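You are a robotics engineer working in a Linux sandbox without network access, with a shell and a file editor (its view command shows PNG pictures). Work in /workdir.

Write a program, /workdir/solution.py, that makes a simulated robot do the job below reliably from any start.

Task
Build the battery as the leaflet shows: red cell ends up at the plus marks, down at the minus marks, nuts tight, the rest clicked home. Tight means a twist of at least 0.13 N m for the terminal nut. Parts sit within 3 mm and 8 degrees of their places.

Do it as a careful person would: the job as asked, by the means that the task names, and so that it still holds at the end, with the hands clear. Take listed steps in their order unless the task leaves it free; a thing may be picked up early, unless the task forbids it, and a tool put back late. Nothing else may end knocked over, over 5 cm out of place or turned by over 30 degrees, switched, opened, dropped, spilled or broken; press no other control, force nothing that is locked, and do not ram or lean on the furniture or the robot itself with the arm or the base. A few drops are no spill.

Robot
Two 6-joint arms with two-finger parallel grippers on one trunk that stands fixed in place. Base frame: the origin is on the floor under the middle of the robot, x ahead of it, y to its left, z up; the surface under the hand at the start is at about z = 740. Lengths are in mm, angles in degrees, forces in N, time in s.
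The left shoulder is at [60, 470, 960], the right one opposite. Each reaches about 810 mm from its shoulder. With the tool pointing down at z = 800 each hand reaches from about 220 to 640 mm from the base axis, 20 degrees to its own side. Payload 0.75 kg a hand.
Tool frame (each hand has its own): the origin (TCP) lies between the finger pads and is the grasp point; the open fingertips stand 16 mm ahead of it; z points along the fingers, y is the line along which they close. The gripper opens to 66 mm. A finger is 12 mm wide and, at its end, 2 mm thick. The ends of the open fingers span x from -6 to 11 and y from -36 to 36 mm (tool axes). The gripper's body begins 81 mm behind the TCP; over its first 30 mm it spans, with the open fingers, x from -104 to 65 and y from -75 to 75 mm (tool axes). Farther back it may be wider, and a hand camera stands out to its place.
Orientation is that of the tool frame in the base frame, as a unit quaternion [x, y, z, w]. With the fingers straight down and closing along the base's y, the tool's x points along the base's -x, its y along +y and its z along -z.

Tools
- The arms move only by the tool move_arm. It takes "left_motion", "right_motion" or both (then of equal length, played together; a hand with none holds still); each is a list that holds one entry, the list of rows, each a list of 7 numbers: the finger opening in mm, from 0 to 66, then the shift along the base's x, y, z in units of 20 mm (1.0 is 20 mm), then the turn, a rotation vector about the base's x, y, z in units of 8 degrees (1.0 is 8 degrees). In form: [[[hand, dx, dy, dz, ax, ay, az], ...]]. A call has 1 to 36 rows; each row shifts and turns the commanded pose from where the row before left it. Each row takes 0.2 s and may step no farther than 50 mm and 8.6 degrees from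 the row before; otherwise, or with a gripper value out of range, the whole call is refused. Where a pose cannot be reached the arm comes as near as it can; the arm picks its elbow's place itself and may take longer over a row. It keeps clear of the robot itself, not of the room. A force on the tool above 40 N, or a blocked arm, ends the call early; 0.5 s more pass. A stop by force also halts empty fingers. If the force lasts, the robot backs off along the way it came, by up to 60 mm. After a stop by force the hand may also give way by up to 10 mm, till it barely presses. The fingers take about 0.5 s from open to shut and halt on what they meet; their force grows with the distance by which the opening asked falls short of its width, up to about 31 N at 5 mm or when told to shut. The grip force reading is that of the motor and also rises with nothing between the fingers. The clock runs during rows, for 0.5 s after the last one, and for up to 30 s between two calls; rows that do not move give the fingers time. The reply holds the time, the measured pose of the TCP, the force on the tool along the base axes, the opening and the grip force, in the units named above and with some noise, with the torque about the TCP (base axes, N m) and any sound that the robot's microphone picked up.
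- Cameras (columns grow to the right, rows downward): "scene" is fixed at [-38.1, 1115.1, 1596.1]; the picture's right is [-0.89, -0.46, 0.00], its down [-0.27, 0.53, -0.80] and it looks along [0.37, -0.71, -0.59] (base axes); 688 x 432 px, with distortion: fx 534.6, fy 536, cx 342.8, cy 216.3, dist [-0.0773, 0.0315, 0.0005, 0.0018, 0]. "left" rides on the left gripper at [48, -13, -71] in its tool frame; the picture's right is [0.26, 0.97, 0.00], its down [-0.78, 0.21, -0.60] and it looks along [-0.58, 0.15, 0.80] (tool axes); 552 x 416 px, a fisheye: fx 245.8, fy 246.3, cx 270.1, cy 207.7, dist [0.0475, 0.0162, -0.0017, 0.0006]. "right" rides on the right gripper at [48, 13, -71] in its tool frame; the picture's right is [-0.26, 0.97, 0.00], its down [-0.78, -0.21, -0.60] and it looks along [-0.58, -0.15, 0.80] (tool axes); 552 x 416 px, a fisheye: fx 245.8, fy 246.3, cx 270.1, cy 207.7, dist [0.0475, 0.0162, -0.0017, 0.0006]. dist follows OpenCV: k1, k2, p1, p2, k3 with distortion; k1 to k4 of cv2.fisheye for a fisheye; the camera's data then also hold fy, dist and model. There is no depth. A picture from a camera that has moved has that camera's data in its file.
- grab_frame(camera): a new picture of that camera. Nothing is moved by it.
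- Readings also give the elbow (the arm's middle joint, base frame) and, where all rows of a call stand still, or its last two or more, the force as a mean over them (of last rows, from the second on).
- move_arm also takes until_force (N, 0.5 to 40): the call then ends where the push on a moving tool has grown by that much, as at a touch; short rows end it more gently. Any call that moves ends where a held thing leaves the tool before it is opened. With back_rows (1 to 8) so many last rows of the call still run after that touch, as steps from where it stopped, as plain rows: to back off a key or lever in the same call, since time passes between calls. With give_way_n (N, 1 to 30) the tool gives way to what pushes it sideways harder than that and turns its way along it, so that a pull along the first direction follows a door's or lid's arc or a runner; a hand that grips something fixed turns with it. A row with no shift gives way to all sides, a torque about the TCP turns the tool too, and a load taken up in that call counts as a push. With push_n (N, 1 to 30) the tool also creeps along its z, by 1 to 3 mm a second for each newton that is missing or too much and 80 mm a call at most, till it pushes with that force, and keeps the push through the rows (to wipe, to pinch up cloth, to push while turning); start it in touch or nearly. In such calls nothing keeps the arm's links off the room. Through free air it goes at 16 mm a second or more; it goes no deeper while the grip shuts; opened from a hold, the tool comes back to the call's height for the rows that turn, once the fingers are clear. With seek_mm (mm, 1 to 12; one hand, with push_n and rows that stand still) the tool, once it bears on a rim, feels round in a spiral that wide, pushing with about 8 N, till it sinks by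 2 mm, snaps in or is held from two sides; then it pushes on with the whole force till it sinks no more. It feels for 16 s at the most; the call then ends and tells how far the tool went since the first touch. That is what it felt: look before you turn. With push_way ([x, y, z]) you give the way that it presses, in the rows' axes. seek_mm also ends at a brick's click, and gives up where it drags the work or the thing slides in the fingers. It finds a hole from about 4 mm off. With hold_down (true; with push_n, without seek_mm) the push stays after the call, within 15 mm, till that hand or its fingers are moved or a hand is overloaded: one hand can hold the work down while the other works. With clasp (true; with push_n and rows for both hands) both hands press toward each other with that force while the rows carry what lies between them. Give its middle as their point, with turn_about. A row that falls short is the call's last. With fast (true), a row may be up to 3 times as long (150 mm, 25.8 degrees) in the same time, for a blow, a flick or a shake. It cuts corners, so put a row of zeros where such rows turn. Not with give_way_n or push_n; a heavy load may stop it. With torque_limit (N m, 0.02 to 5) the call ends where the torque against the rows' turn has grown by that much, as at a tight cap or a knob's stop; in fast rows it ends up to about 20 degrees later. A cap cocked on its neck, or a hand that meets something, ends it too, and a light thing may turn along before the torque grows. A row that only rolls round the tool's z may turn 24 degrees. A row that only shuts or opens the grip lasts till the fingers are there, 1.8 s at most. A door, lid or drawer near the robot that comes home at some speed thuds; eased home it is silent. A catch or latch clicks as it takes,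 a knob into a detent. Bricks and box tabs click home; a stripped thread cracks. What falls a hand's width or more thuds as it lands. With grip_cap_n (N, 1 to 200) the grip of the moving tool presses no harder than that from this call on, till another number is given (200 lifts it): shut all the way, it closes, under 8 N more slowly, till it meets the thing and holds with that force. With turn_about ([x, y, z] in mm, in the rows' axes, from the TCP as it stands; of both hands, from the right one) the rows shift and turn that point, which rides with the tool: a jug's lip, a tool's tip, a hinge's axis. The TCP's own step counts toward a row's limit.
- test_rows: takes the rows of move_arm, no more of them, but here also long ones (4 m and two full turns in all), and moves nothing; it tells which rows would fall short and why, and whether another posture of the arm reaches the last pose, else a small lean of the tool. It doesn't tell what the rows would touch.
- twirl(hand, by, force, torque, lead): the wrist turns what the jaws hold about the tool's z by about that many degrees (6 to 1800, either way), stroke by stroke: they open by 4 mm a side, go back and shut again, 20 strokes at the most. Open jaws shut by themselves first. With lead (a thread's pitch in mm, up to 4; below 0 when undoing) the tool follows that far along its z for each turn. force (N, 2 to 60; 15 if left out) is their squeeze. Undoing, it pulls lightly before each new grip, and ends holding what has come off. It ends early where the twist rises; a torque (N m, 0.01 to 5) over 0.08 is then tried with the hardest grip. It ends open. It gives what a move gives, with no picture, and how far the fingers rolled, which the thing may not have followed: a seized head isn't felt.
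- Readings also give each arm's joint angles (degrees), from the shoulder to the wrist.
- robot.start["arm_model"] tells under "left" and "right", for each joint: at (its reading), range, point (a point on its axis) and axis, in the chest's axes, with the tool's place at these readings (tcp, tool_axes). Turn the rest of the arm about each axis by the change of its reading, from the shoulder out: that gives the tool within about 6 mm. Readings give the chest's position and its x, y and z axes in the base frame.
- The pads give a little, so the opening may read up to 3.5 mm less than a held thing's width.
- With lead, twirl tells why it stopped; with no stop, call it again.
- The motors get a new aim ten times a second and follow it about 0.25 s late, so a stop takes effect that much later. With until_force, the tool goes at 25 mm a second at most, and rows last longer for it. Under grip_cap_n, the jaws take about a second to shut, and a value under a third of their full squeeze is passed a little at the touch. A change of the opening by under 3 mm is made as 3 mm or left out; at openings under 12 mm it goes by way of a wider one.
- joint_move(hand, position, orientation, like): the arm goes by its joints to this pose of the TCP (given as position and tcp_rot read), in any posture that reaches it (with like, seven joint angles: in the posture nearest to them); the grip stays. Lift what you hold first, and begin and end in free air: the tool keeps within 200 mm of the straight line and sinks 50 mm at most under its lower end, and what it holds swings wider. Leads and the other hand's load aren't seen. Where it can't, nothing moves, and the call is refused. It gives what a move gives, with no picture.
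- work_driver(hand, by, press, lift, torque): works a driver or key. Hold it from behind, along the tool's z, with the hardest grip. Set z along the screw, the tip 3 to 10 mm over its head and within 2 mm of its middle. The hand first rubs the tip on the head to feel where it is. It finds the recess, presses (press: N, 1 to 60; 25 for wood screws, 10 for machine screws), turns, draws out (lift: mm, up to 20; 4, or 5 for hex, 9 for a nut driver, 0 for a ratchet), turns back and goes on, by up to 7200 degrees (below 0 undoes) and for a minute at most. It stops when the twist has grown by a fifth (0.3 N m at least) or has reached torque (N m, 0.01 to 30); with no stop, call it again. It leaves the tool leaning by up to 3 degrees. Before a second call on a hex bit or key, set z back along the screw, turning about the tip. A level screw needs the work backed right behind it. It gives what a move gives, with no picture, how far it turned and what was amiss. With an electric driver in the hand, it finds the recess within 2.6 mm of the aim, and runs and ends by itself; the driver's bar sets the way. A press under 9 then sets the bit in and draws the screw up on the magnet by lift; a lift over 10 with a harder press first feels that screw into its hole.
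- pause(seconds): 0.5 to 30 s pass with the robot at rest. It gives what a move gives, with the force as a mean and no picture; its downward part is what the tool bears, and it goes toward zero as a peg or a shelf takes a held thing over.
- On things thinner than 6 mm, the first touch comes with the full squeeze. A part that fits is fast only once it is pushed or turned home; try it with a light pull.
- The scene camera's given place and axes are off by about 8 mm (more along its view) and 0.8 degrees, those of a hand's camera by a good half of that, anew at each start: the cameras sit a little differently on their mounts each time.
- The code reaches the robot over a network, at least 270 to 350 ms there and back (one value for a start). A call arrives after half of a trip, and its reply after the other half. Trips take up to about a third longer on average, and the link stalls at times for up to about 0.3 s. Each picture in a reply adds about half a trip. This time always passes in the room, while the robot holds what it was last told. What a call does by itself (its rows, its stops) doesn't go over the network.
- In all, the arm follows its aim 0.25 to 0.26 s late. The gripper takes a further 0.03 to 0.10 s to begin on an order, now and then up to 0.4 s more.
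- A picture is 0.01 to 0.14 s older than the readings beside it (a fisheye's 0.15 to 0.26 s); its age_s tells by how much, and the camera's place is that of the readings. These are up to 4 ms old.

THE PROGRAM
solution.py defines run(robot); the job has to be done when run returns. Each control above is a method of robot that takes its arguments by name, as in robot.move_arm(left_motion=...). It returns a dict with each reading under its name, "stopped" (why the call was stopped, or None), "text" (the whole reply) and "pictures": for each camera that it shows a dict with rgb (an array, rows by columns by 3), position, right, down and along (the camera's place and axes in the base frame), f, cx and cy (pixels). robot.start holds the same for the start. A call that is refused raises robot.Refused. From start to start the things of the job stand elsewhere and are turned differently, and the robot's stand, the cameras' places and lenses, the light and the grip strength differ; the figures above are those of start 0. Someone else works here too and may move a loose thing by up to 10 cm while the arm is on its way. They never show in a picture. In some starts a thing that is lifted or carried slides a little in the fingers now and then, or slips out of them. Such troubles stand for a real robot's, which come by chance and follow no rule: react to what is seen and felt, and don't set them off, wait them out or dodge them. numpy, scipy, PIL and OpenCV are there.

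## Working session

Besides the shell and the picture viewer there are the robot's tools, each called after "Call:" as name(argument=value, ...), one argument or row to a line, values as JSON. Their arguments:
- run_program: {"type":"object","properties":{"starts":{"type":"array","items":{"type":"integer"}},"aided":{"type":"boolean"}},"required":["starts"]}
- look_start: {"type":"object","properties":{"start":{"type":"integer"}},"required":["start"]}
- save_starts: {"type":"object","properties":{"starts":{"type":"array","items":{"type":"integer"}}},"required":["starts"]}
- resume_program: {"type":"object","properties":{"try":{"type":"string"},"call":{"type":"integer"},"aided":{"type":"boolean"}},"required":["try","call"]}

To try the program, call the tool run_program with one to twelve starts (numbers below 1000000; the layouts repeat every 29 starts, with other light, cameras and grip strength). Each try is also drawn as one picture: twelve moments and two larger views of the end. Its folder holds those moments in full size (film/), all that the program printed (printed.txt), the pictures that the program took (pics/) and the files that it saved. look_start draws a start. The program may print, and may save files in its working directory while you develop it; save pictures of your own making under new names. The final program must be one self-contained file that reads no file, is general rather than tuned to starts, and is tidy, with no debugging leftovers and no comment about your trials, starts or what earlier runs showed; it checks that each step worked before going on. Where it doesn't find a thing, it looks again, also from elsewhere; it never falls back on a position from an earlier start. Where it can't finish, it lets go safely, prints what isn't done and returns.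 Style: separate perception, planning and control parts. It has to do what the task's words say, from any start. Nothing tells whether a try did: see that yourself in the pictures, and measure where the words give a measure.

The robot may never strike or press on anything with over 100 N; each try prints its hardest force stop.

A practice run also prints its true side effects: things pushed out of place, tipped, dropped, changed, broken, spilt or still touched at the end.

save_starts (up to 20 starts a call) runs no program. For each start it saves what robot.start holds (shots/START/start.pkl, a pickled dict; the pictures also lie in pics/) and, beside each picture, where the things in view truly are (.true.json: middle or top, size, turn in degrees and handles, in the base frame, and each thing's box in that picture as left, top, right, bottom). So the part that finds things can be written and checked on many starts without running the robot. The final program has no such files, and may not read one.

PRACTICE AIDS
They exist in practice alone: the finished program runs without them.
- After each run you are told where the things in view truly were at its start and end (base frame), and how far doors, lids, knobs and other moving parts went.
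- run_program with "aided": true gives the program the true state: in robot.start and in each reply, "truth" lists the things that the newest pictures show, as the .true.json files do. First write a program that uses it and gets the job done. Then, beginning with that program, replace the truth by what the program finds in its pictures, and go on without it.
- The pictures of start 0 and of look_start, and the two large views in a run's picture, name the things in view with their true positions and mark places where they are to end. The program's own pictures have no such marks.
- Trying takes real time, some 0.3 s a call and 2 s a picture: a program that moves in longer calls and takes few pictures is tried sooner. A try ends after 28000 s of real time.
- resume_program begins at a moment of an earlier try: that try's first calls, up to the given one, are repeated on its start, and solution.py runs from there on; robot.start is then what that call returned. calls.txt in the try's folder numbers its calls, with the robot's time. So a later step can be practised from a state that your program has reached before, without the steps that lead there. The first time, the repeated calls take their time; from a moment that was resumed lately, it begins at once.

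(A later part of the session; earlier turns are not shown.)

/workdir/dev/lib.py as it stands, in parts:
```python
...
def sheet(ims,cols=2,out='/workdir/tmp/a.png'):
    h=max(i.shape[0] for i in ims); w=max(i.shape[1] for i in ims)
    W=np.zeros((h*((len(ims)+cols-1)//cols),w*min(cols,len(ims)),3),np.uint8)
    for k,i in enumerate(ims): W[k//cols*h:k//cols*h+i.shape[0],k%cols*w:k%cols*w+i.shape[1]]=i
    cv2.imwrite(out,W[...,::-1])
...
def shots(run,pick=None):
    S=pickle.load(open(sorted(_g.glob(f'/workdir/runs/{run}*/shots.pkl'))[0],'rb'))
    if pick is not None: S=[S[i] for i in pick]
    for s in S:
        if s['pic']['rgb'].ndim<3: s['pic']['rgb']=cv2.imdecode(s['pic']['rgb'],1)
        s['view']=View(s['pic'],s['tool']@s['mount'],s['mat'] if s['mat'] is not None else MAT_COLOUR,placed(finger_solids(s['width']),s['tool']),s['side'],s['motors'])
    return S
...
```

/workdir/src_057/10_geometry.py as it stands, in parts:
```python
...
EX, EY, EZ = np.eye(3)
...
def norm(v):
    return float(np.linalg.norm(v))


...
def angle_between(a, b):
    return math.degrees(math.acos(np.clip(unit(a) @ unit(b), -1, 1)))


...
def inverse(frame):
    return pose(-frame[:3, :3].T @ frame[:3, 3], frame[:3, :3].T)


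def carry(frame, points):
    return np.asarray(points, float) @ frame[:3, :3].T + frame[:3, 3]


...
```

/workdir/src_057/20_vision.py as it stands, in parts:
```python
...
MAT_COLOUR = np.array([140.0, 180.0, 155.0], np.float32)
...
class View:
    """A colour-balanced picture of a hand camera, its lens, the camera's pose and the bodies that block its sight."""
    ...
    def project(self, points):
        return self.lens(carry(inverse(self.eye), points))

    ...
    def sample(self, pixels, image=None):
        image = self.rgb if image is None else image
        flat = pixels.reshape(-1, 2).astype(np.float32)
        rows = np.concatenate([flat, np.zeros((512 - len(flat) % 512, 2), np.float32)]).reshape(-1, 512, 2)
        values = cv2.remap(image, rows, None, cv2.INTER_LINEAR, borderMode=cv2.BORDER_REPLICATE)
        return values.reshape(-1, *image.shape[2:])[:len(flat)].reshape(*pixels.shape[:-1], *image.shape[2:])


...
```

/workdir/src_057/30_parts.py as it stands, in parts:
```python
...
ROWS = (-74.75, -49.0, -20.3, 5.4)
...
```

View /workdir/tmp/a.png

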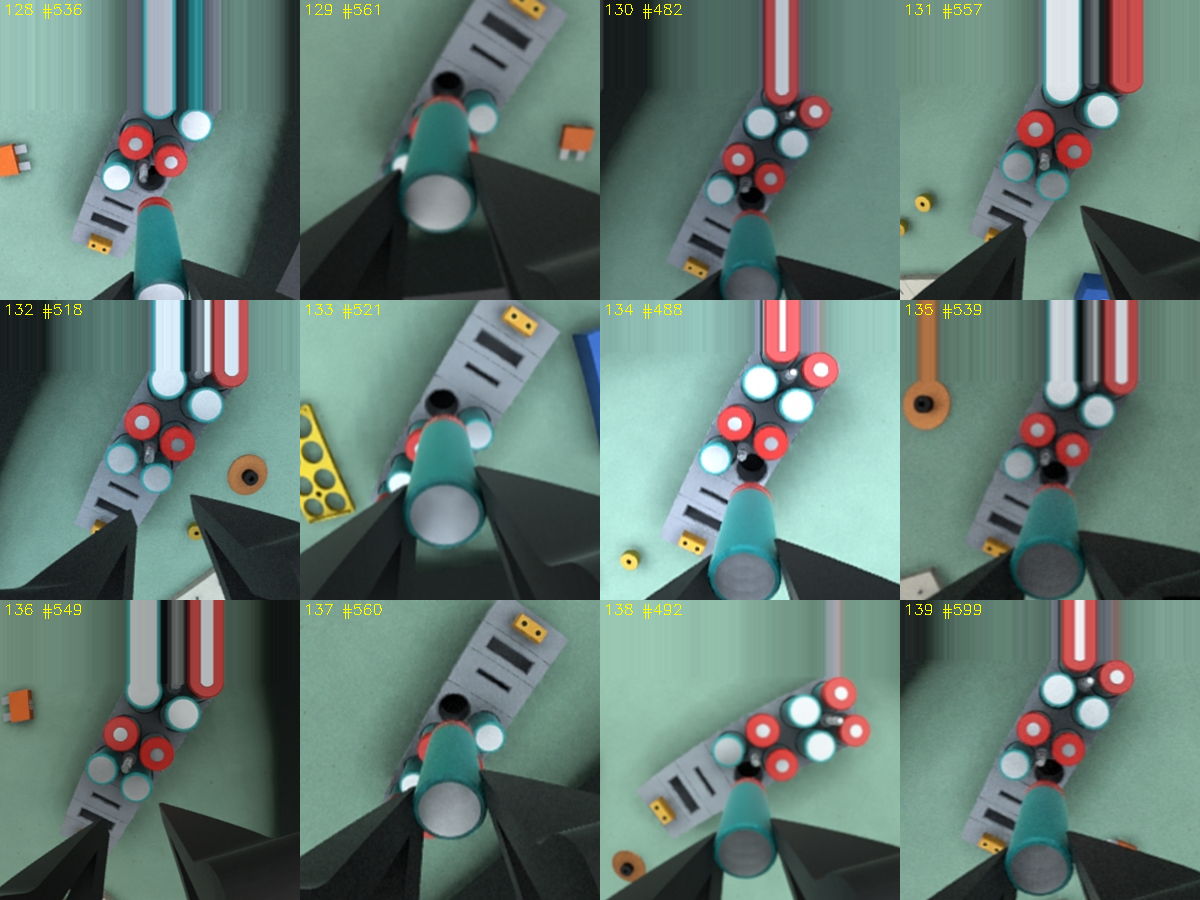

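View /workdir/tmp/b.png

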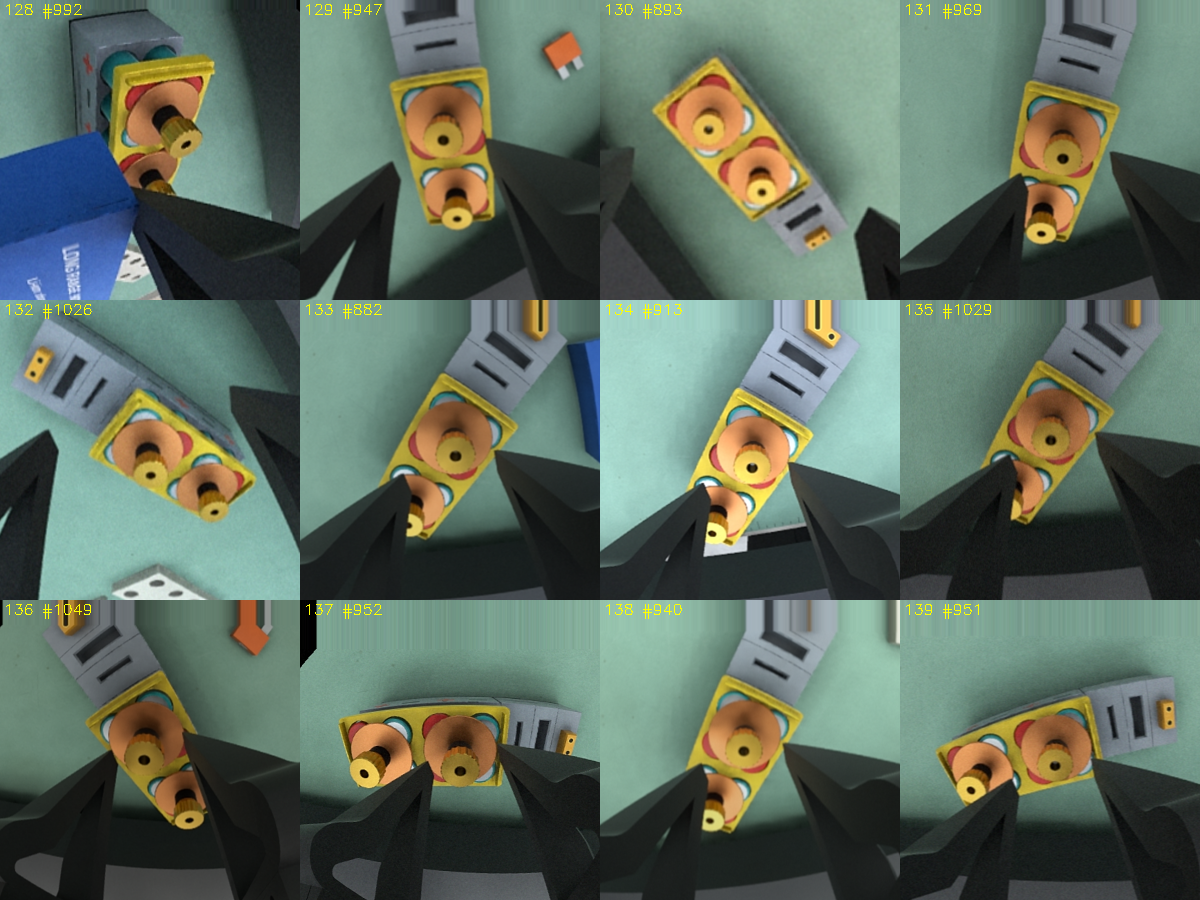

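View /workdir/tmp/c.png

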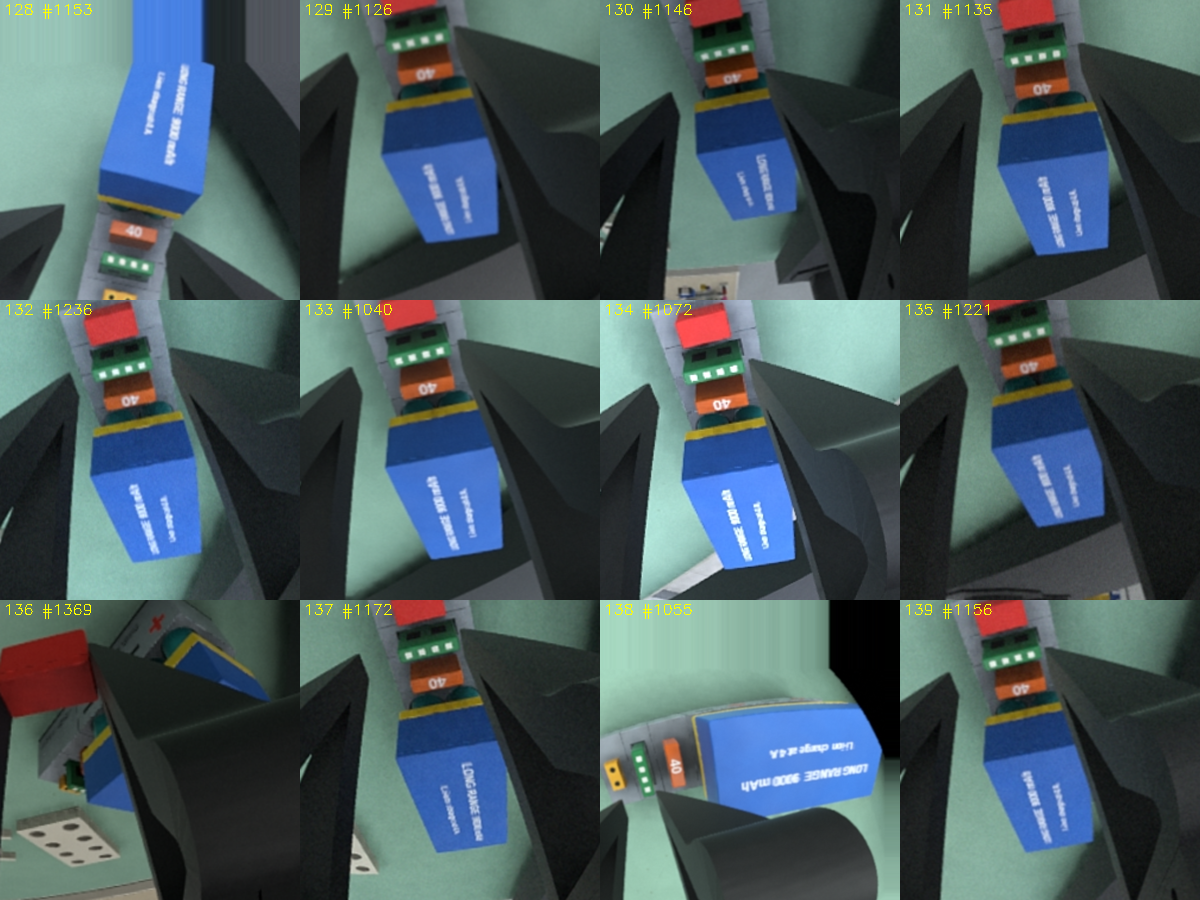

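```bash
cd /workdir/dev; cat > v_marks.py <<'EOF'
from lib import *
import glob
ims={}
for d in sorted(glob.glob('/workdir/runs/053_start*')+glob.glob('/workdir/runs/048_start*')+glob.glob('/workdir/runs/044_start*'),reverse=True):
    lay=int(d.split('start')[1])%29
    if lay in ims: continue
    try: S=pickle.load(open(d+'/shots.pkl','rb'))
    except Exception: continue
    best=None
    for s in S:
        if s['load'] or len(s['fitted'])>8: continue
        for tag,name,F,sup in s.get('fits',[]): pass
        E=s['tool']@s['mount']; H=s['H']; e=carry(inverse(H),E[:3,3]); side=np.sign(e[1]); mid=carry(H,[-35,27.5*side,24])
        q=carry(inverse(E),mid)
        if s['n']<25 or angle_between(q,EZ)>32 or norm(q)>330: continue
        T=[t for t in s['truth'] or [] if 'housing' in t['name']]
        if not T or norm(np.array(T[0]['centre'][:2])-H[:2,3])>9: continue
        sc=(abs(e[1])-27.5)/norm(q)**2
        if best is None or sc>best[0]: best=(sc,s,side,E)
    if best is None: continue
    _,s,side,E=best; p=dict(s['pic']); p['rgb']=cv2.imdecode(p['rgb'],1); v=View(p,E,MAT_COLOUR if s['mat'] is None else s['mat'])
    X,Z=np.meshgrid(np.linspace(-95,95,380),np.linspace(54,-6,120)); P=carry(s['H'],np.stack([X,0*X+27.5*side,Z],-1).reshape(-1,3))
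    im=np.clip(1.5*v.sample(v.project(P)).reshape(120,380,3),0,255).astype(np.uint8).copy()
    for x,t in zip(ROWS,'UDUD'): cv2.putText(im,t,(int((x+95)*2)-5,116),0,.45,(255,255,0),1)
    cv2.putText(im,'%d'%lay,(350,14),0,.5,(255,255,0),1); ims[lay]=im
print(sorted(ims)); sheet([ims[k] for k in sorted(ims)],4)
EOF
python v_marks.py
```

```text
[0, 1, 2, 3, 4, 5, 6, 7, 8, 9, 10, 11, 12, 13, 14, 15, 16, 18, 20, 21, 22, 23, 24, 27, 28]
```

View /workdir/tmp/a.png

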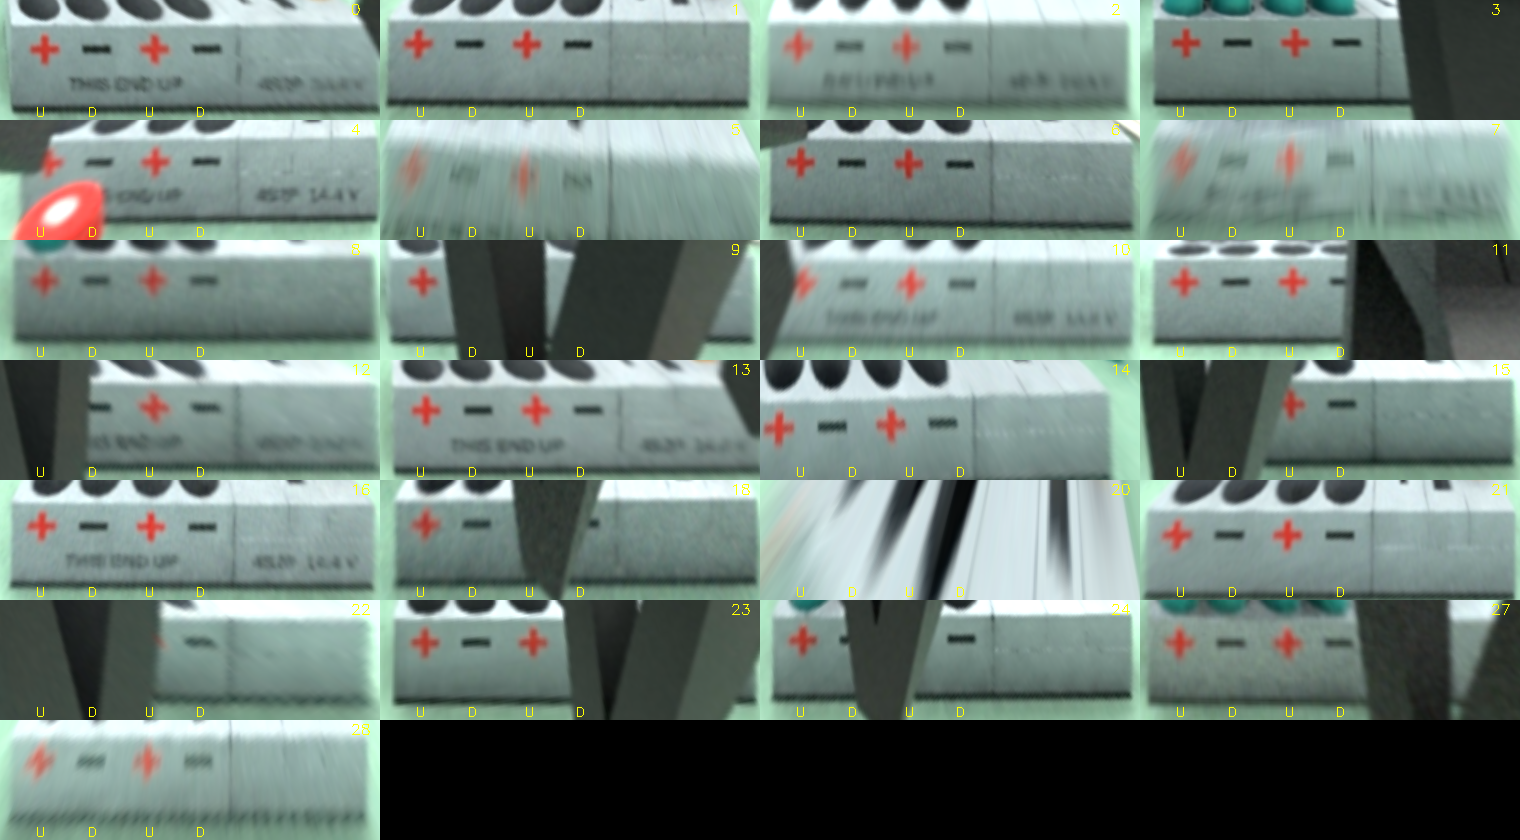

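```bash
cd /workdir; cp final.py final_057.py; printf "import sys; sys.path.insert(0,'/workdir/dev')\nimport tr\ndef run(robot): tr.whole(robot)\n" > solution.py
```

```text
(no output)
```

Call:
run_program(
  starts=[140,141,142,143,144,145,146,147,148,149,150,151],
  aided=true,
)

```text
start 140: the program ran to its end; ended at 2473 s after 1160 calls; force stops 0; side effects: none; picture: runs/059_start140/film.png
truly, at the start (base frame, mm): battery housing middle [380.0, 28.0, 786.0], turned 0.0 degrees; battery cell middle [285.0, 292.0, 775.0], turned -121.0 degrees; battery cell middle [332.0, 286.0, 775.0], turned -47.0 degrees; battery cell middle [369.0, 126.0, 775.0], turned 21.0 degrees; battery cell middle [452.0, 94.0, 775.0], turned 134.0 degrees; battery cell middle [545.0, 359.0, 779.0], turned -91.0 degrees; battery cell middle [615.0, 357.0, 775.0], turned 62.0 degrees; battery cell middle [543.0, 259.0, 779.0], turned -91.0 degrees; battery cell middle [509.0, 71.0, 775.0], turned 0.0 degrees; cell spacer middle [646.0, 87.0, 746.0], turned -82.0 degrees; copper contact disc middle [517.0, -36.0, 746.0], turned 111.0 degrees; copper contact disc middle [731.0, -292.0, 746.0], turned 62.0 degrees; terminal nut middle [412.0, -164.0, 747.0], turned -123.0 degrees; terminal nut middle [396.0, -286.0, 747.0], turned -74.0 degrees; battery cover middle [640.0, -226.0, 755.0], turned -89.0 degrees; balance board middle [538.0, -320.0, 762.0], turned -95.0 degrees
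truly, at the end (base frame, mm): battery housing middle [327.0, -18.0, 786.0], turned -44.0 degrees; battery cell middle [283.0, 43.0, 779.0], turned -180.0 degrees; battery cell middle [301.0, 26.0, 779.0], turned -72.0 degrees; battery cell middle [321.0, -30.0, 779.0], turned -119.0 degrees; battery cell middle [321.0, 6.0, 779.0], turned 179.0 degrees; battery cell middle [339.0, -12.0, 779.0], turned -134.0 degrees; cell spacer middle [302.0, 7.0, 810.0], turned 135.0 degrees; copper contact disc middle [283.0, 25.0, 819.0], turned 121.0 degrees; copper contact disc middle [321.0, -13.0, 819.0], turned 164.0 degrees; battery cover middle [302.0, 7.0, 827.0], turned -45.0 degrees; balance board middle [369.0, -59.0, 787.0], turned -45.0 degrees; blade fuse middle [354.0, -44.0, 789.0], turned -46.0 degrees; socket cap middle [384.0, -73.0, 792.0], turned -45.0 degrees; cell holder middle [516.0, 284.0, 749.0], turned -91.0 degrees; fittings holder middle [516.0, -250.0, 750.0], turned -95.0 degrees; spacer rest middle [640.0, 255.0, 746.0], turned -90.0 degrees

start 141: the program ran to its end; ended at 2288 s after 1073 calls; force stops 0; side effects: none; picture: runs/059_start141/film.png
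truly, at the start (base frame, mm): battery housing middle [383.0, 101.0, 786.0], turned 170.0 degrees; battery cell middle [476.0, 463.0, 775.0], turned -38.0 degrees; battery cell middle [366.0, 320.0, 775.0], turned -148.0 degrees; battery cell middle [444.0, 300.0, 779.0], turned -90.0 degrees; battery cell middle [602.0, 119.0, 775.0], turned 85.0 degrees; battery cell middle [496.0, 400.0, 779.0], turned -90.0 degrees; battery cell middle [496.0, 350.0, 779.0], turned -90.0 degrees; battery cell middle [496.0, 300.0, 779.0], turned -90.0 degrees; battery cell middle [572.0, 75.0, 775.0], turned 132.0 degrees; cell spacer middle [592.0, 414.0, 746.0], turned 31.0 degrees; copper contact disc middle [498.0, -9.0, 746.0], turned -165.0 degrees; copper contact disc middle [421.0, -377.0, 746.0], turned 65.0 degrees; terminal nut middle [398.0, -69.0, 747.0], turned -89.0 degrees; terminal nut middle [423.0, -129.0, 761.0], turned 166.0 degrees; battery cover middle [329.0, -69.0, 755.0], turned -71.0 degrees; balance board middle [500.0, -257.0, 762.0], turned -90.0 degrees
truly, at the end (base frame, mm): battery housing middle [292.0, -32.0, 786.0], turned -71.0 degrees; battery cell middle [282.0, -40.0, 779.0], turned 119.0 degrees; battery cell middle [306.0, -32.0, 779.0], turned -57.0 degrees; battery cell middle [298.0, -7.0, 779.0], turned -177.0 degrees; battery cell middle [281.0, 43.0, 779.0], turned -2.0 degrees; battery cell middle [289.0, 19.0, 779.0], turned 64.0 degrees; battery cell middle [274.0, -16.0, 779.0], turned -116.0 degrees; battery cell middle [264.0, 11.0, 779.0], turned 154.0 degrees; battery cell middle [257.0, 35.0, 779.0], turned 152.0 degrees; cell spacer middle [281.0, 1.0, 810.0], turned -71.0 degrees; copper contact disc middle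 [273.0, 27.0, 819.0], turned 137.0 degrees; terminal nut middle [273.0, 27.0, 832.0], turned -91.0 degrees; terminal nut middle [290.0, -24.0, 832.0], turned -174.0 degrees; battery cover middle [281.0, 1.0, 827.0], turned -71.0 degrees; balance board middle [311.0, -87.0, 787.0], turned -72.0 degrees; blade fuse middle [305.0, -67.0, 789.0], turned -72.0 degrees

start 142: the program ran to its end; ended at 2318 s after 1142 calls; force stops 0; side effects: none; picture: runs/059_start142/film.png
truly, at the start (base frame, mm): battery housing middle [430.0, 28.0, 786.0], turned -2.0 degrees; battery cell middle [270.0, 448.0, 775.0], turned -119.0 degrees; battery cell middle [270.0, 315.0, 775.0], turned 50.0 degrees; battery cell middle [333.0, 409.0, 775.0], turned -4.0 degrees; battery cell middle [371.0, 308.0, 775.0], turned 4.0 degrees; battery cell middle [590.0, 466.0, 775.0], turned -53.0 degrees; battery cell middle [496.0, 400.0, 779.0], turned -90.0 degrees; battery cell middle [496.0, 350.0, 779.0], turned -90.0 degrees; battery cell middle [495.0, 227.0, 775.0], turned -170.0 degrees; cell spacer middle [312.0, 182.0, 746.0], turned 43.0 degrees; copper contact disc middle [281.0, -57.0, 746.0], turned -176.0 degrees; copper contact disc middle [378.0, -134.0, 746.0], turned 135.0 degrees; terminal nut middle [476.0, -91.0, 761.0], turned -32.0 degrees; terminal nut middle [425.0, -120.0, 747.0], turned -51.0 degrees; battery cover middle [590.0, 51.0, 755.0], turned -69.0 degrees; balance board middle [498.0, -220.0, 762.0], turned -113.0 degrees
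truly, at the end (base frame, mm): battery housing middle [325.0, -10.0, 786.0], turned -39.0 degrees; battery cell middle [259.0, 27.0, 779.0], turned -144.0 degrees; battery cell middle [275.0, 47.0, 779.0], turned -86.0 degrees; battery cell middle [317.0, 13.0, 779.0], turned -50.0 degrees; battery cell middle [320.0, -23.0, 779.0], turned -158.0 degrees; battery cell middle [336.0, -3.0, 779.0], turned 102.0 degrees; battery cell middle [294.0, 31.0, 779.0], turned 176.0 degrees; cell spacer middle [297.0, 12.0, 810.0], turned 141.0 degrees; battery cover middle [297.0, 12.0, 827.0], turned -39.0 degrees; balance board middle [370.0, -47.0, 787.0], turned -39.0 degrees; blade fuse middle [354.0, -33.0, 789.0], turned -39.0 degrees; socket cap middle [386.0, -60.0, 792.0], turned -39.0 degrees; cell holder middle [469.0, 375.0, 749.0], turned -90.0 degrees; spacer rest middle [590.0, 355.0, 746.0], turned -90.0 degrees; fittings holder middle [499.0, -148.0, 750.0], turned -114.0 degrees

start 143: the program ran to its end; ended at 2459 s after 1161 calls; force stops 0; side effects: none; picture: runs/059_start143/film.png
truly, at the start (base frame, mm): battery housing middle [595.0, 161.0, 786.0], turned -131.0 degrees; battery cell middle [342.0, 448.0, 775.0], turned -135.0 degrees; battery cell middle [307.0, 300.0, 775.0], turned -172.0 degrees; battery cell middle [444.0, 350.0, 779.0], turned -90.0 degrees; battery cell middle [373.0, 294.0, 775.0], turned -164.0 degrees; battery cell middle [650.0, 344.0, 775.0], turned -83.0 degrees; battery cell middle [496.0, 400.0, 779.0], turned -90.0 degrees; battery cell middle [496.0, 350.0, 779.0], turned -90.0 degrees; battery cell middle [496.0, 300.0, 779.0], turned -90.0 degrees; cell spacer middle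 [406.0, 71.0, 746.0], turned -92.0 degrees; copper contact disc middle [428.0, 212.0, 746.0], turned -70.0 degrees; copper contact disc middle [634.0, -193.0, 746.0], turned -105.0 degrees; terminal nut middle [403.0, -47.0, 747.0], turned -151.0 degrees; terminal nut middle [379.0, -110.0, 747.0], turned 51.0 degrees; battery cover middle [653.0, -70.0, 755.0], turned 97.0 degrees; balance board middle [512.0, -197.0, 762.0], turned -94.0 degrees
truly, at the end (base frame, mm): battery housing middle [293.0, -32.0, 786.0], turned -83.0 degrees; battery cell middle [271.0, 40.0, 779.0], turned 167.0 degrees; battery cell middle [297.0, 43.0, 779.0], turned 98.0 degrees; battery cell middle [305.0, -35.0, 779.0], turned -145.0 degrees; cell spacer middle [288.0, 3.0, 810.0], turned -84.0 degrees; battery cover middle [288.0, 3.0, 827.0], turned 96.0 degrees; balance board middle [300.0, -90.0, 787.0], turned -84.0 degrees; blade fuse middle [297.0, -69.0, 789.0], turned -85.0 degrees; socket cap middle [302.0, -111.0, 792.0], turned 97.0 degrees; cell holder middle [468.0, 375.0, 749.0], turned -90.0 degrees; spacer rest middle [590.0, 355.0, 746.0], turned -90.0 degrees; fittings holder middle [489.0, -128.0, 750.0], turned -94.0 degrees

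start 144: the program ran to its end; ended at 2396 s after 1189 calls; force stops 0; side effects: none; picture: runs/059_start144/film.png
truly, at the start (base frame, mm): battery housing middle [418.0, 76.0, 786.0], turned -164.0 degrees; battery cell middle [417.0, 387.0, 775.0], turned 30.0 degrees; battery cell middle [444.0, 300.0, 779.0], turned -90.0 degrees; battery cell middle [351.0, 174.0, 775.0], turned -25.0 degrees; battery cell middle [444.0, 200.0, 779.0], turned -90.0 degrees; battery cell middle [496.0, 350.0, 779.0], turned -90.0 degrees; battery cell middle [496.0, 300.0, 779.0], turned -90.0 degrees; battery cell middle [496.0, 250.0, 779.0], turned -90.0 degrees; battery cell middle [557.0, 145.0, 775.0], turned -153.0 degrees; cell spacer middle [601.0, 446.0, 746.0], turned 17.0 degrees; copper contact disc middle [662.0, -404.0, 746.0], turned 38.0 degrees; copper contact disc middle [723.0, -280.0, 746.0], turned 112.0 degrees; terminal nut middle [362.0, -147.0, 747.0], turned 63.0 degrees; terminal nut middle [515.0, -157.0, 761.0], turned -159.0 degrees; battery cover middle [252.0, -160.0, 755.0], turned 99.0 degrees; balance board middle [507.0, -298.0, 762.0], turned -110.0 degrees
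truly, at the end (base frame, mm): battery housing middle [313.0, -22.0, 786.0], turned -43.0 degrees; battery cell middle [325.0, -16.0, 779.0], turned -28.0 degrees; battery cell middle [268.0, 38.0, 779.0], turned -164.0 degrees; battery cell middle [308.0, -35.0, 779.0], turned 74.0 degrees; battery cell middle [286.0, 21.0, 779.0], turned -26.0 degrees; cell spacer middle [288.0, 1.0, 810.0], turned -43.0 degrees; copper contact disc middle [268.0, 20.0, 819.0], turned 130.0 degrees; terminal nut middle [268.0, 20.0, 832.0], turned 61.0 degrees; terminal nut middle [308.0, -17.0, 832.0], turned 41.0 degrees; battery cover middle [288.0, 1.0, 827.0], turned 138.0 degrees; balance board middle [356.0, -62.0, 787.0], turned -43.0 degrees; blade fuse middle [341.0, -47.0, 789.0], turned -43.0 degrees; socket cap middle [371.0, -76.0, 792.0], turned 137.0 degrees; cell holder middle [468.0, 275.0, 749.0], turned -90.0 degrees; fittings holder middle [503.0, -225.0, 750.0], turned -110.0 degrees; spacer rest middle [590.0, 255.0, 746.0], turned -90.0 degrees

start 145: the program ran to its end; ended at 2304 s after 1172 calls; force stops 0; side effects: none; picture: runs/059_start145/film.png
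truly, at the start (base frame, mm): battery housing middle [363.0, 224.0, 786.0], turned 1.0 degrees; battery cell middle [334.0, 442.0, 775.0], turned -61.0 degrees; battery cell middle [444.0, 400.0, 779.0], turned -90.0 degrees; battery cell middle [444.0, 350.0, 779.0], turned -90.0 degrees; battery cell middle [340.0, 360.0, 775.0], turned 100.0 degrees; battery cell middle [505.0, 534.0, 775.0], turned 25.0 degrees; battery cell middle [496.0, 400.0, 779.0], turned -90.0 degrees; battery cell middle [496.0, 350.0, 779.0], turned -90.0 degrees; battery cell middle [557.0, 213.0, 775.0], turned -99.0 degrees; cell spacer middle [639.0, 341.0, 759.0], turned 91.0 degrees; copper contact disc middle [399.0, 109.0, 746.0], turned -145.0 degrees; copper contact disc middle [622.0, -243.0, 746.0], turned -76.0 degrees; terminal nut middle [353.0, -29.0, 747.0], turned -117.0 degrees; terminal nut middle [376.0, -106.0, 747.0], turned 106.0 degrees; battery cover middle [583.0, 112.0, 755.0], turned 22.0 degrees; balance board middle [571.0, -166.0, 762.0], turned -106.0 degrees
truly, at the end (base frame, mm): battery housing middle [275.0, 22.0, 786.0], turned 79.0 degrees; battery cell middle [274.0, -54.0, 779.0], turned 125.0 degrees; battery cell middle [264.0, 29.0, 779.0], turned 99.0 degrees; battery cell middle [289.0, 24.0, 779.0], turned -13.0 degrees; cell spacer middle [268.0, -12.0, 810.0], turned 79.0 degrees; battery cover middle [268.0, -12.0, 827.0], turned -101.0 degrees; balance board middle [286.0, 79.0, 787.0], turned -101.0 degrees; blade fuse middle [282.0, 58.0, 790.0], turned 79.0 degrees; socket cap middle [290.0, 99.0, 792.0], turned 79.0 degrees; cell holder middle [468.0, 375.0, 749.0], turned -90.0 degrees; spacer rest middle [608.0, 339.0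, 746.0], turned -92.0 degrees

start 146: the program ran to its end; ended at 2225 s after 1102 calls; force stops 0; side effects: none; picture: runs/059_start146/film.png
truly, at the start (base frame, mm): battery housing middle [603.0, 107.0, 786.0], turned 166.0 degrees; battery cell middle [384.0, 372.0, 775.0], turned 158.0 degrees; battery cell middle [402.0, 317.0, 775.0], turned 171.0 degrees; battery cell middle [431.0, 192.0, 775.0], turned 84.0 degrees; battery cell middle [512.0, 208.0, 775.0], turned -25.0 degrees; battery cell middle [713.0, 290.0, 775.0], turned -20.0 degrees; battery cell middle [554.0, 369.0, 779.0], turned -90.0 degrees; battery cell middle [554.0, 319.0, 779.0], turned -90.0 degrees; battery cell middle [613.0, 203.0, 775.0], turned 36.0 degrees; cell spacer middle [401.0, 39.0, 746.0], turned 133.0 degrees; copper contact disc middle [711.0, -344.0, 746.0], turned -127.0 degrees; copper contact disc middle [512.0, -15.0, 746.0], turned 142.0 degrees; terminal nut middle [414.0, -90.0, 747.0], turned 159.0 degrees; terminal nut middle [434.0, -138.0, 747.0], turned -30.0 degrees; battery cover middle [655.0, -87.0, 755.0], turned 54.0 degrees; balance board middle [550.0, -257.0, 762.0], turned -90.0 degrees
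truly, at the end (base frame, mm): battery housing middle [283.0, -32.0, 786.0], turned -82.0 degrees; battery cell middle [271.0, -38.0, 779.0], turned -96.0 degrees; battery cell middle [289.0, 19.0, 779.0], turned -73.0 degrees; battery cell middle [268.0, -13.0, 779.0], turned 46.0 degrees; battery cell middle [286.0, 44.0, 779.0], turned -123.0 degrees; battery cell middle [296.0, -36.0, 779.0], turned -7.0 degrees; battery cell middle [264.0, 15.0, 779.0], turned 159.0 degrees; battery cell middle [293.0, -10.0, 779.0], turned -55.0 degrees; battery cell middle [261.0, 41.0, 779.0], turned -6.0 degrees; cell spacer middle [279.0, 3.0, 810.0], turned 97.0 degrees; copper contact disc middle [282.0, -23.0, 819.0], turned -45.0 degrees; copper contact disc middle [275.0, 30.0, 819.0], turned 83.0 degrees; terminal nut middle [275.0, 29.0, 832.0], turned -174.0 degrees; terminal nut middle [282.0, -24.0, 832.0], turned -133.0 degrees; battery cover middle [279.0, 3.0, 827.0], turned 97.0 degrees; balance board middle [291.0, -90.0, 787.0], turned -82.0 degrees

start 147: the program ran to its end; ended at 2073 s after 1028 calls; force stops 0; side effects: none; picture: runs/059_start147/film.png
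truly, at the start (base frame, mm): battery housing middle [583.0, -94.0, 786.0], turned -170.0 degrees; battery cell middle [356.0, 335.0, 775.0], turned 32.0 degrees; battery cell middle [415.0, 245.0, 779.0], turned -85.0 degrees; battery cell middle [419.0, 195.0, 779.0], turned -85.0 degrees; battery cell middle [423.0, 145.0, 779.0], turned -85.0 degrees; battery cell middle [684.0, 342.0, 775.0], turned 36.0 degrees; battery cell middle [500.0, 286.0, 775.0], turned 20.0 degrees; battery cell middle [460.0, 88.0, 775.0], turned -177.0 degrees; battery cell middle [475.0, 149.0, 779.0], turned -85.0 degrees; cell spacer middle [395.0, -59.0, 746.0], turned 85.0 degrees; copper contact disc middle [305.0, -208.0, 746.0], turned -178.0 degrees; copper contact disc middle [310.0, -351.0, 746.0], turned -169.0 degrees; terminal nut middle [435.0, -236.0, 761.0], turned -95.0 degrees; terminal nut middle [396.0, -271.0, 750.0], turned 91.0 degrees; battery cover middle [660.0, -387.0, 755.0], turned 66.0 degrees; balance board middle [482.0, -378.0, 762.0], turned -95.0 degrees
truly, at the end (base frame, mm): battery housing middle [283.0, -33.0, 786.0], turned -83.0 degrees; battery cell middle [271.0, -39.0, 779.0], turned 34.0 degrees; battery cell middle [296.0, -36.0, 779.0], turned 150.0 degrees; cell spacer middle [279.0, 2.0, 810.0], turned 97.0 degrees; battery cover middle [279.0, 2.0, 827.0], turned 97.0 degrees; balance board middle [291.0, -90.0, 787.0], turned -83.0 degrees; blade fuse middle [288.0, -70.0, 789.0], turned -83.0 degrees; socket cap middle [293.0, -111.0, 792.0], turned -83.0 degrees; fittings holder middle [460.0, -308.0, 750.0], turned -95.0 degrees; cell holder middle [442.0, 222.0, 749.0], turned -86.0 degrees; spacer rest middle [590.0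, 205.0, 746.0], turned -90.0 degrees

start 148: the program ran to its end; ended at 2152 s after 1032 calls; force stops 0; side effects: none; picture: runs/059_start148/film.png
truly, at the start (base frame, mm): battery housing middle [500.0, -34.0, 786.0], turned -169.0 degrees; battery cell middle [469.0, 332.0, 775.0], turned -33.0 degrees; battery cell middle [444.0, 200.0, 779.0], turned -90.0 degrees; battery cell middle [298.0, 147.0, 775.0], turned -68.0 degrees; battery cell middle [298.0, 69.0, 775.0], turned 0.0 degrees; battery cell middle [414.0, 312.0, 775.0], turned 169.0 degrees; battery cell middle [559.0, 277.0, 775.0], turned 61.0 degrees; battery cell middle [496.0, 150.0, 779.0], turned -90.0 degrees; battery cell middle [496.0, 100.0, 779.0], turned -90.0 degrees; cell spacer middle [704.0, 239.0, 746.0], turned -158.0 degrees; copper contact disc middle [343.0, -232.0, 746.0], turned 13.0 degrees; copper contact disc middle [568.0, -187.0, 746.0], turned 141.0 degrees; terminal nut middle [427.0, -155.0, 747.0], turned -179.0 degrees; terminal nut middle [364.0, -303.0, 747.0], turned -20.0 degrees; battery cover middle [702.0, -494.0, 755.0], turned 45.0 degrees; balance board middle [508.0, -382.0, 762.0], turned -95.0 degrees
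truly, at the end (base frame, mm): battery housing middle [321.0, -5.0, 786.0], turned -41.0 degrees; battery cell middle [315.0, -18.0, 779.0], turned 94.0 degrees; battery cell middle [275.0, 18.0, 779.0], turned 150.0 degrees; battery cell middle [274.0, 53.0, 779.0], turned -113.0 degrees; battery cell middle [256.0, 35.0, 779.0], turned 31.0 degrees; battery cell middle [292.0, 36.0, 779.0], turned 149.0 degrees; battery cell middle [333.0, 1.0, 779.0], turned 123.0 degrees; battery cell middle [314.0, 18.0, 779.0], turned -149.0 degrees; battery cell middle [297.0, -1.0, 779.0], turned -88.0 degrees; cell spacer middle [295.0, 18.0, 810.0], turned -41.0 degrees; terminal nut middle [315.0, 0.0, 832.0], turned 105.0 degrees; battery cover middle [295.0, 18.0, 827.0], turned 139.0 degrees; balance board middle [365.0, -43.0, 787.0], turned -41.0 degrees; blade fuse middle [349.0, -29.0, 789.0], turned -42.0 degrees; socket cap middle [381.0, -57.0, 792.0], turned 138.0 degrees; fittings holder middle [486.0, -312.0, 750.0], turned -96.0 degrees

start 149: the program ran to its end; ended at 2110 s after 1000 calls; force stops 0; side effects: none; picture: runs/059_start149/film.png
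truly, at the start (base frame, mm): battery housing middle [587.0, 79.0, 786.0], turned -70.0 degrees; battery cell middle [579.0, 469.0, 775.0], turned -1.0 degrees; battery cell middle [296.0, 277.0, 775.0], turned -120.0 degrees; battery cell middle [344.0, 346.0, 775.0], turned -65.0 degrees; battery cell middle [282.0, 215.0, 775.0], turned -83.0 degrees; battery cell middle [578.0, 400.0, 775.0], turned -169.0 degrees; battery cell middle [496.0, 350.0, 779.0], turned -90.0 degrees; battery cell middle [496.0, 300.0, 779.0], turned -90.0 degrees; battery cell middle [498.0, 64.0, 775.0], turned 117.0 degrees; cell spacer middle [370.0, 160.0, 746.0], turned -179.0 degrees; copper contact disc middle [610.0, -333.0, 746.0], turned -80.0 degrees; copper contact disc middle [305.0, -309.0, 746.0], turned -92.0 degrees; terminal nut middle [414.0, -39.0, 747.0], turned 157.0 degrees; terminal nut middle [467.0, -73.0, 761.0], turned 111.0 degrees; battery cover middle [328.0, 26.0, 755.0], turned -124.0 degrees; balance board middle [534.0, -220.0, 762.0], turned -93.0 degrees
truly, at the end (base frame, mm): battery housing middle [296.0, -34.0, 786.0], turned -58.0 degrees; battery cell middle [281.0, 14.0, 779.0], turned 164.0 degrees; battery cell middle [268.0, 36.0, 779.0], turned 164.0 degrees; battery cell middle [296.0, -9.0, 779.0], turned -155.0 degrees; battery cell middle [275.0, -23.0, 779.0], turned -82.0 degrees; battery cell middle [259.0, 2.0, 779.0], turned -105.0 degrees; battery cell middle [310.0, -31.0, 779.0], turned 77.0 degrees; battery cell middle [288.0, -45.0, 779.0], turned -178.0 degrees; battery cell middle [246.0, 23.0, 779.0], turned 102.0 degrees; cell spacer middle [278.0, -5.0, 810.0], turned 122.0 degrees; copper contact disc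 middle [292.0, -27.0, 819.0], turned -29.0 degrees; terminal nut middle [264.0, 19.0, 832.0], turned 61.0 degrees; terminal nut middle [292.0, -27.0, 832.0], turned 103.0 degrees; battery cover middle [277.0, -5.0, 827.0], turned -58.0 degrees; balance board middle [327.0, -83.0, 787.0], turned -58.0 degrees; blade fuse middle [316.0, -65.0, 789.0], turned -58.0 degrees

start 150: the program ran to its end; ended at 2247 s after 976 calls; force stops 0; side effects: none; picture: runs/059_start150/film.png
truly, at the start (base frame, mm): battery housing middle [345.0, 4.0, 786.0], turned -9.0 degrees; battery cell middle [225.0, 195.0, 775.0], turned -66.0 degrees; battery cell middle [458.0, 308.0, 779.0], turned -93.0 degrees; battery cell middle [443.0, 120.0, 775.0], turned -17.0 degrees; battery cell middle [453.0, 208.0, 779.0], turned -93.0 degrees; battery cell middle [513.0, 355.0, 779.0], turned -93.0 degrees; battery cell middle [510.0, 305.0, 779.0], turned -93.0 degrees; battery cell middle [508.0, 255.0, 779.0], turned -93.0 degrees; battery cell middle [530.0, 146.0, 775.0], turned 20.0 degrees; cell spacer middle [664.0, 344.0, 755.0], turned -38.0 degrees; copper contact disc middle [565.0, 45.0, 746.0], turned -83.0 degrees; copper contact disc middle [447.0, -298.0, 746.0], turned -174.0 degrees; terminal nut middle [420.0, -91.0, 747.0], turned 93.0 degrees; terminal nut middle [406.0, -127.0, 747.0], turned -174.0 degrees; battery cover middle [654.0, -307.0, 755.0], turned -102.0 degrees; balance board middle [570.0, -331.0, 762.0], turned -91.0 degrees
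truly, at the end (base frame, mm): battery housing middle [306.0, -21.0, 786.0], turned -61.0 degrees; battery cell middle [319.0, -19.0, 779.0], turned -128.0 degrees; battery cell middle [285.0, -9.0, 779.0], turned -77.0 degrees; battery cell middle [258.0, 38.0, 779.0], turned -17.0 degrees; battery cell middle [280.0, 51.0, 779.0], turned -168.0 degrees; battery cell middle [298.0, -31.0, 779.0], turned -176.0 degrees; battery cell middle [308.0, 3.0, 779.0], turned 178.0 degrees; battery cell middle [294.0, 29.0, 779.0], turned 148.0 degrees; cell spacer middle [289.0, 10.0, 810.0], turned -61.0 degrees; copper contact disc middle [565.0, 45.0, 746.0], turned -83.0 degrees; copper contact disc middle [276.0, 34.0, 819.0], turned 153.0 degrees; terminal nut middle [420.0, -91.0, 747.0], turned 93.0 degrees; terminal nut middle [406.0, -127.0, 747.0], turned -174.0 degrees; battery cover middle [654.0, -307.0, 755.0], turned -102.0 degrees; balance board middle [570.0, -331.0, 762.0], turned -91.0 degrees; blade fuse middle [341.0, -282.0, 744.0], turned -5.0 degrees

start 151: the program ran to its end; ended at 2274 s after 1060 calls; force stops 0; side effects: none; picture: runs/059_start151/film.png
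truly, at the start (base frame, mm): battery housing middle [580.0, 41.0, 786.0], turned 28.0 degrees; battery cell middle [376.0, 341.0, 775.0], turned -14.0 degrees; battery cell middle [294.0, 258.0, 775.0], turned -83.0 degrees; battery cell middle [382.0, 132.0, 775.0], turned 11.0 degrees; battery cell middle [444.0, 200.0, 779.0], turned -90.0 degrees; battery cell middle [507.0, 444.0, 775.0], turned -136.0 degrees; battery cell middle [496.0, 300.0, 779.0], turned -90.0 degrees; battery cell middle [496.0, 250.0, 779.0], turned -90.0 degrees; battery cell middle [496.0, 200.0, 779.0], turned -90.0 degrees; cell spacer middle [598.0, 235.0, 757.0], turned -170.0 degrees; copper contact disc middle [520.0, -167.0, 754.0], turned -164.0 degrees; copper contact disc middle [604.0, -137.0, 746.0], turned -166.0 degrees; terminal nut middle [382.0, -78.0, 747.0], turned 82.0 degrees; terminal nut middle [343.0, -237.0, 747.0], turned -135.0 degrees; battery cover middle [732.0, -303.0, 755.0], turned 149.0 degrees; balance board middle [487.0, -342.0, 762.0], turned -107.0 degrees
truly, at the end (base frame, mm): battery housing middle [290.0, -31.0, 786.0], turned -68.0 degrees; battery cell middle [304.0, -31.0, 779.0], turned -11.0 degrees; battery cell middle [251.0, 33.0, 779.0], turned -91.0 degrees; battery cell middle [280.0, -40.0, 779.0], turned 15.0 degrees; battery cell middle [260.0, 10.0, 779.0], turned 172.0 degrees; battery cell middle [271.0, -17.0, 779.0], turned 141.0 degrees; cell spacer middle [278.0, 2.0, 810.0], turned 112.0 degrees; battery cover middle [279.0, 2.0, 827.0], turned -68.0 degrees; balance board middle [312.0, -85.0, 787.0], turned -68.0 degrees; blade fuse middle [305.0, -65.0, 789.0], turned -69.0 degrees; socket cap middle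 [320.0, -104.0, 792.0], turned 112.0 degrees; cell holder middle [468.0, 276.0, 749.0], turned -90.0 degrees; fittings holder middle [480.0, -269.0, 750.0], turned -108.0 degrees; spacer rest middle [585.0, 270.0, 746.0], turned -89.0 degrees
```

```bash
cd /workdir; for d in runs/058_*; do echo $d; grep -h "^!!\|RESULT\|pop\|^\*\*" $d/log.txt | cut -c1-170; done
```

```text
runs/058_*
grep: runs/058_*/log.txt: No such file or directory
```

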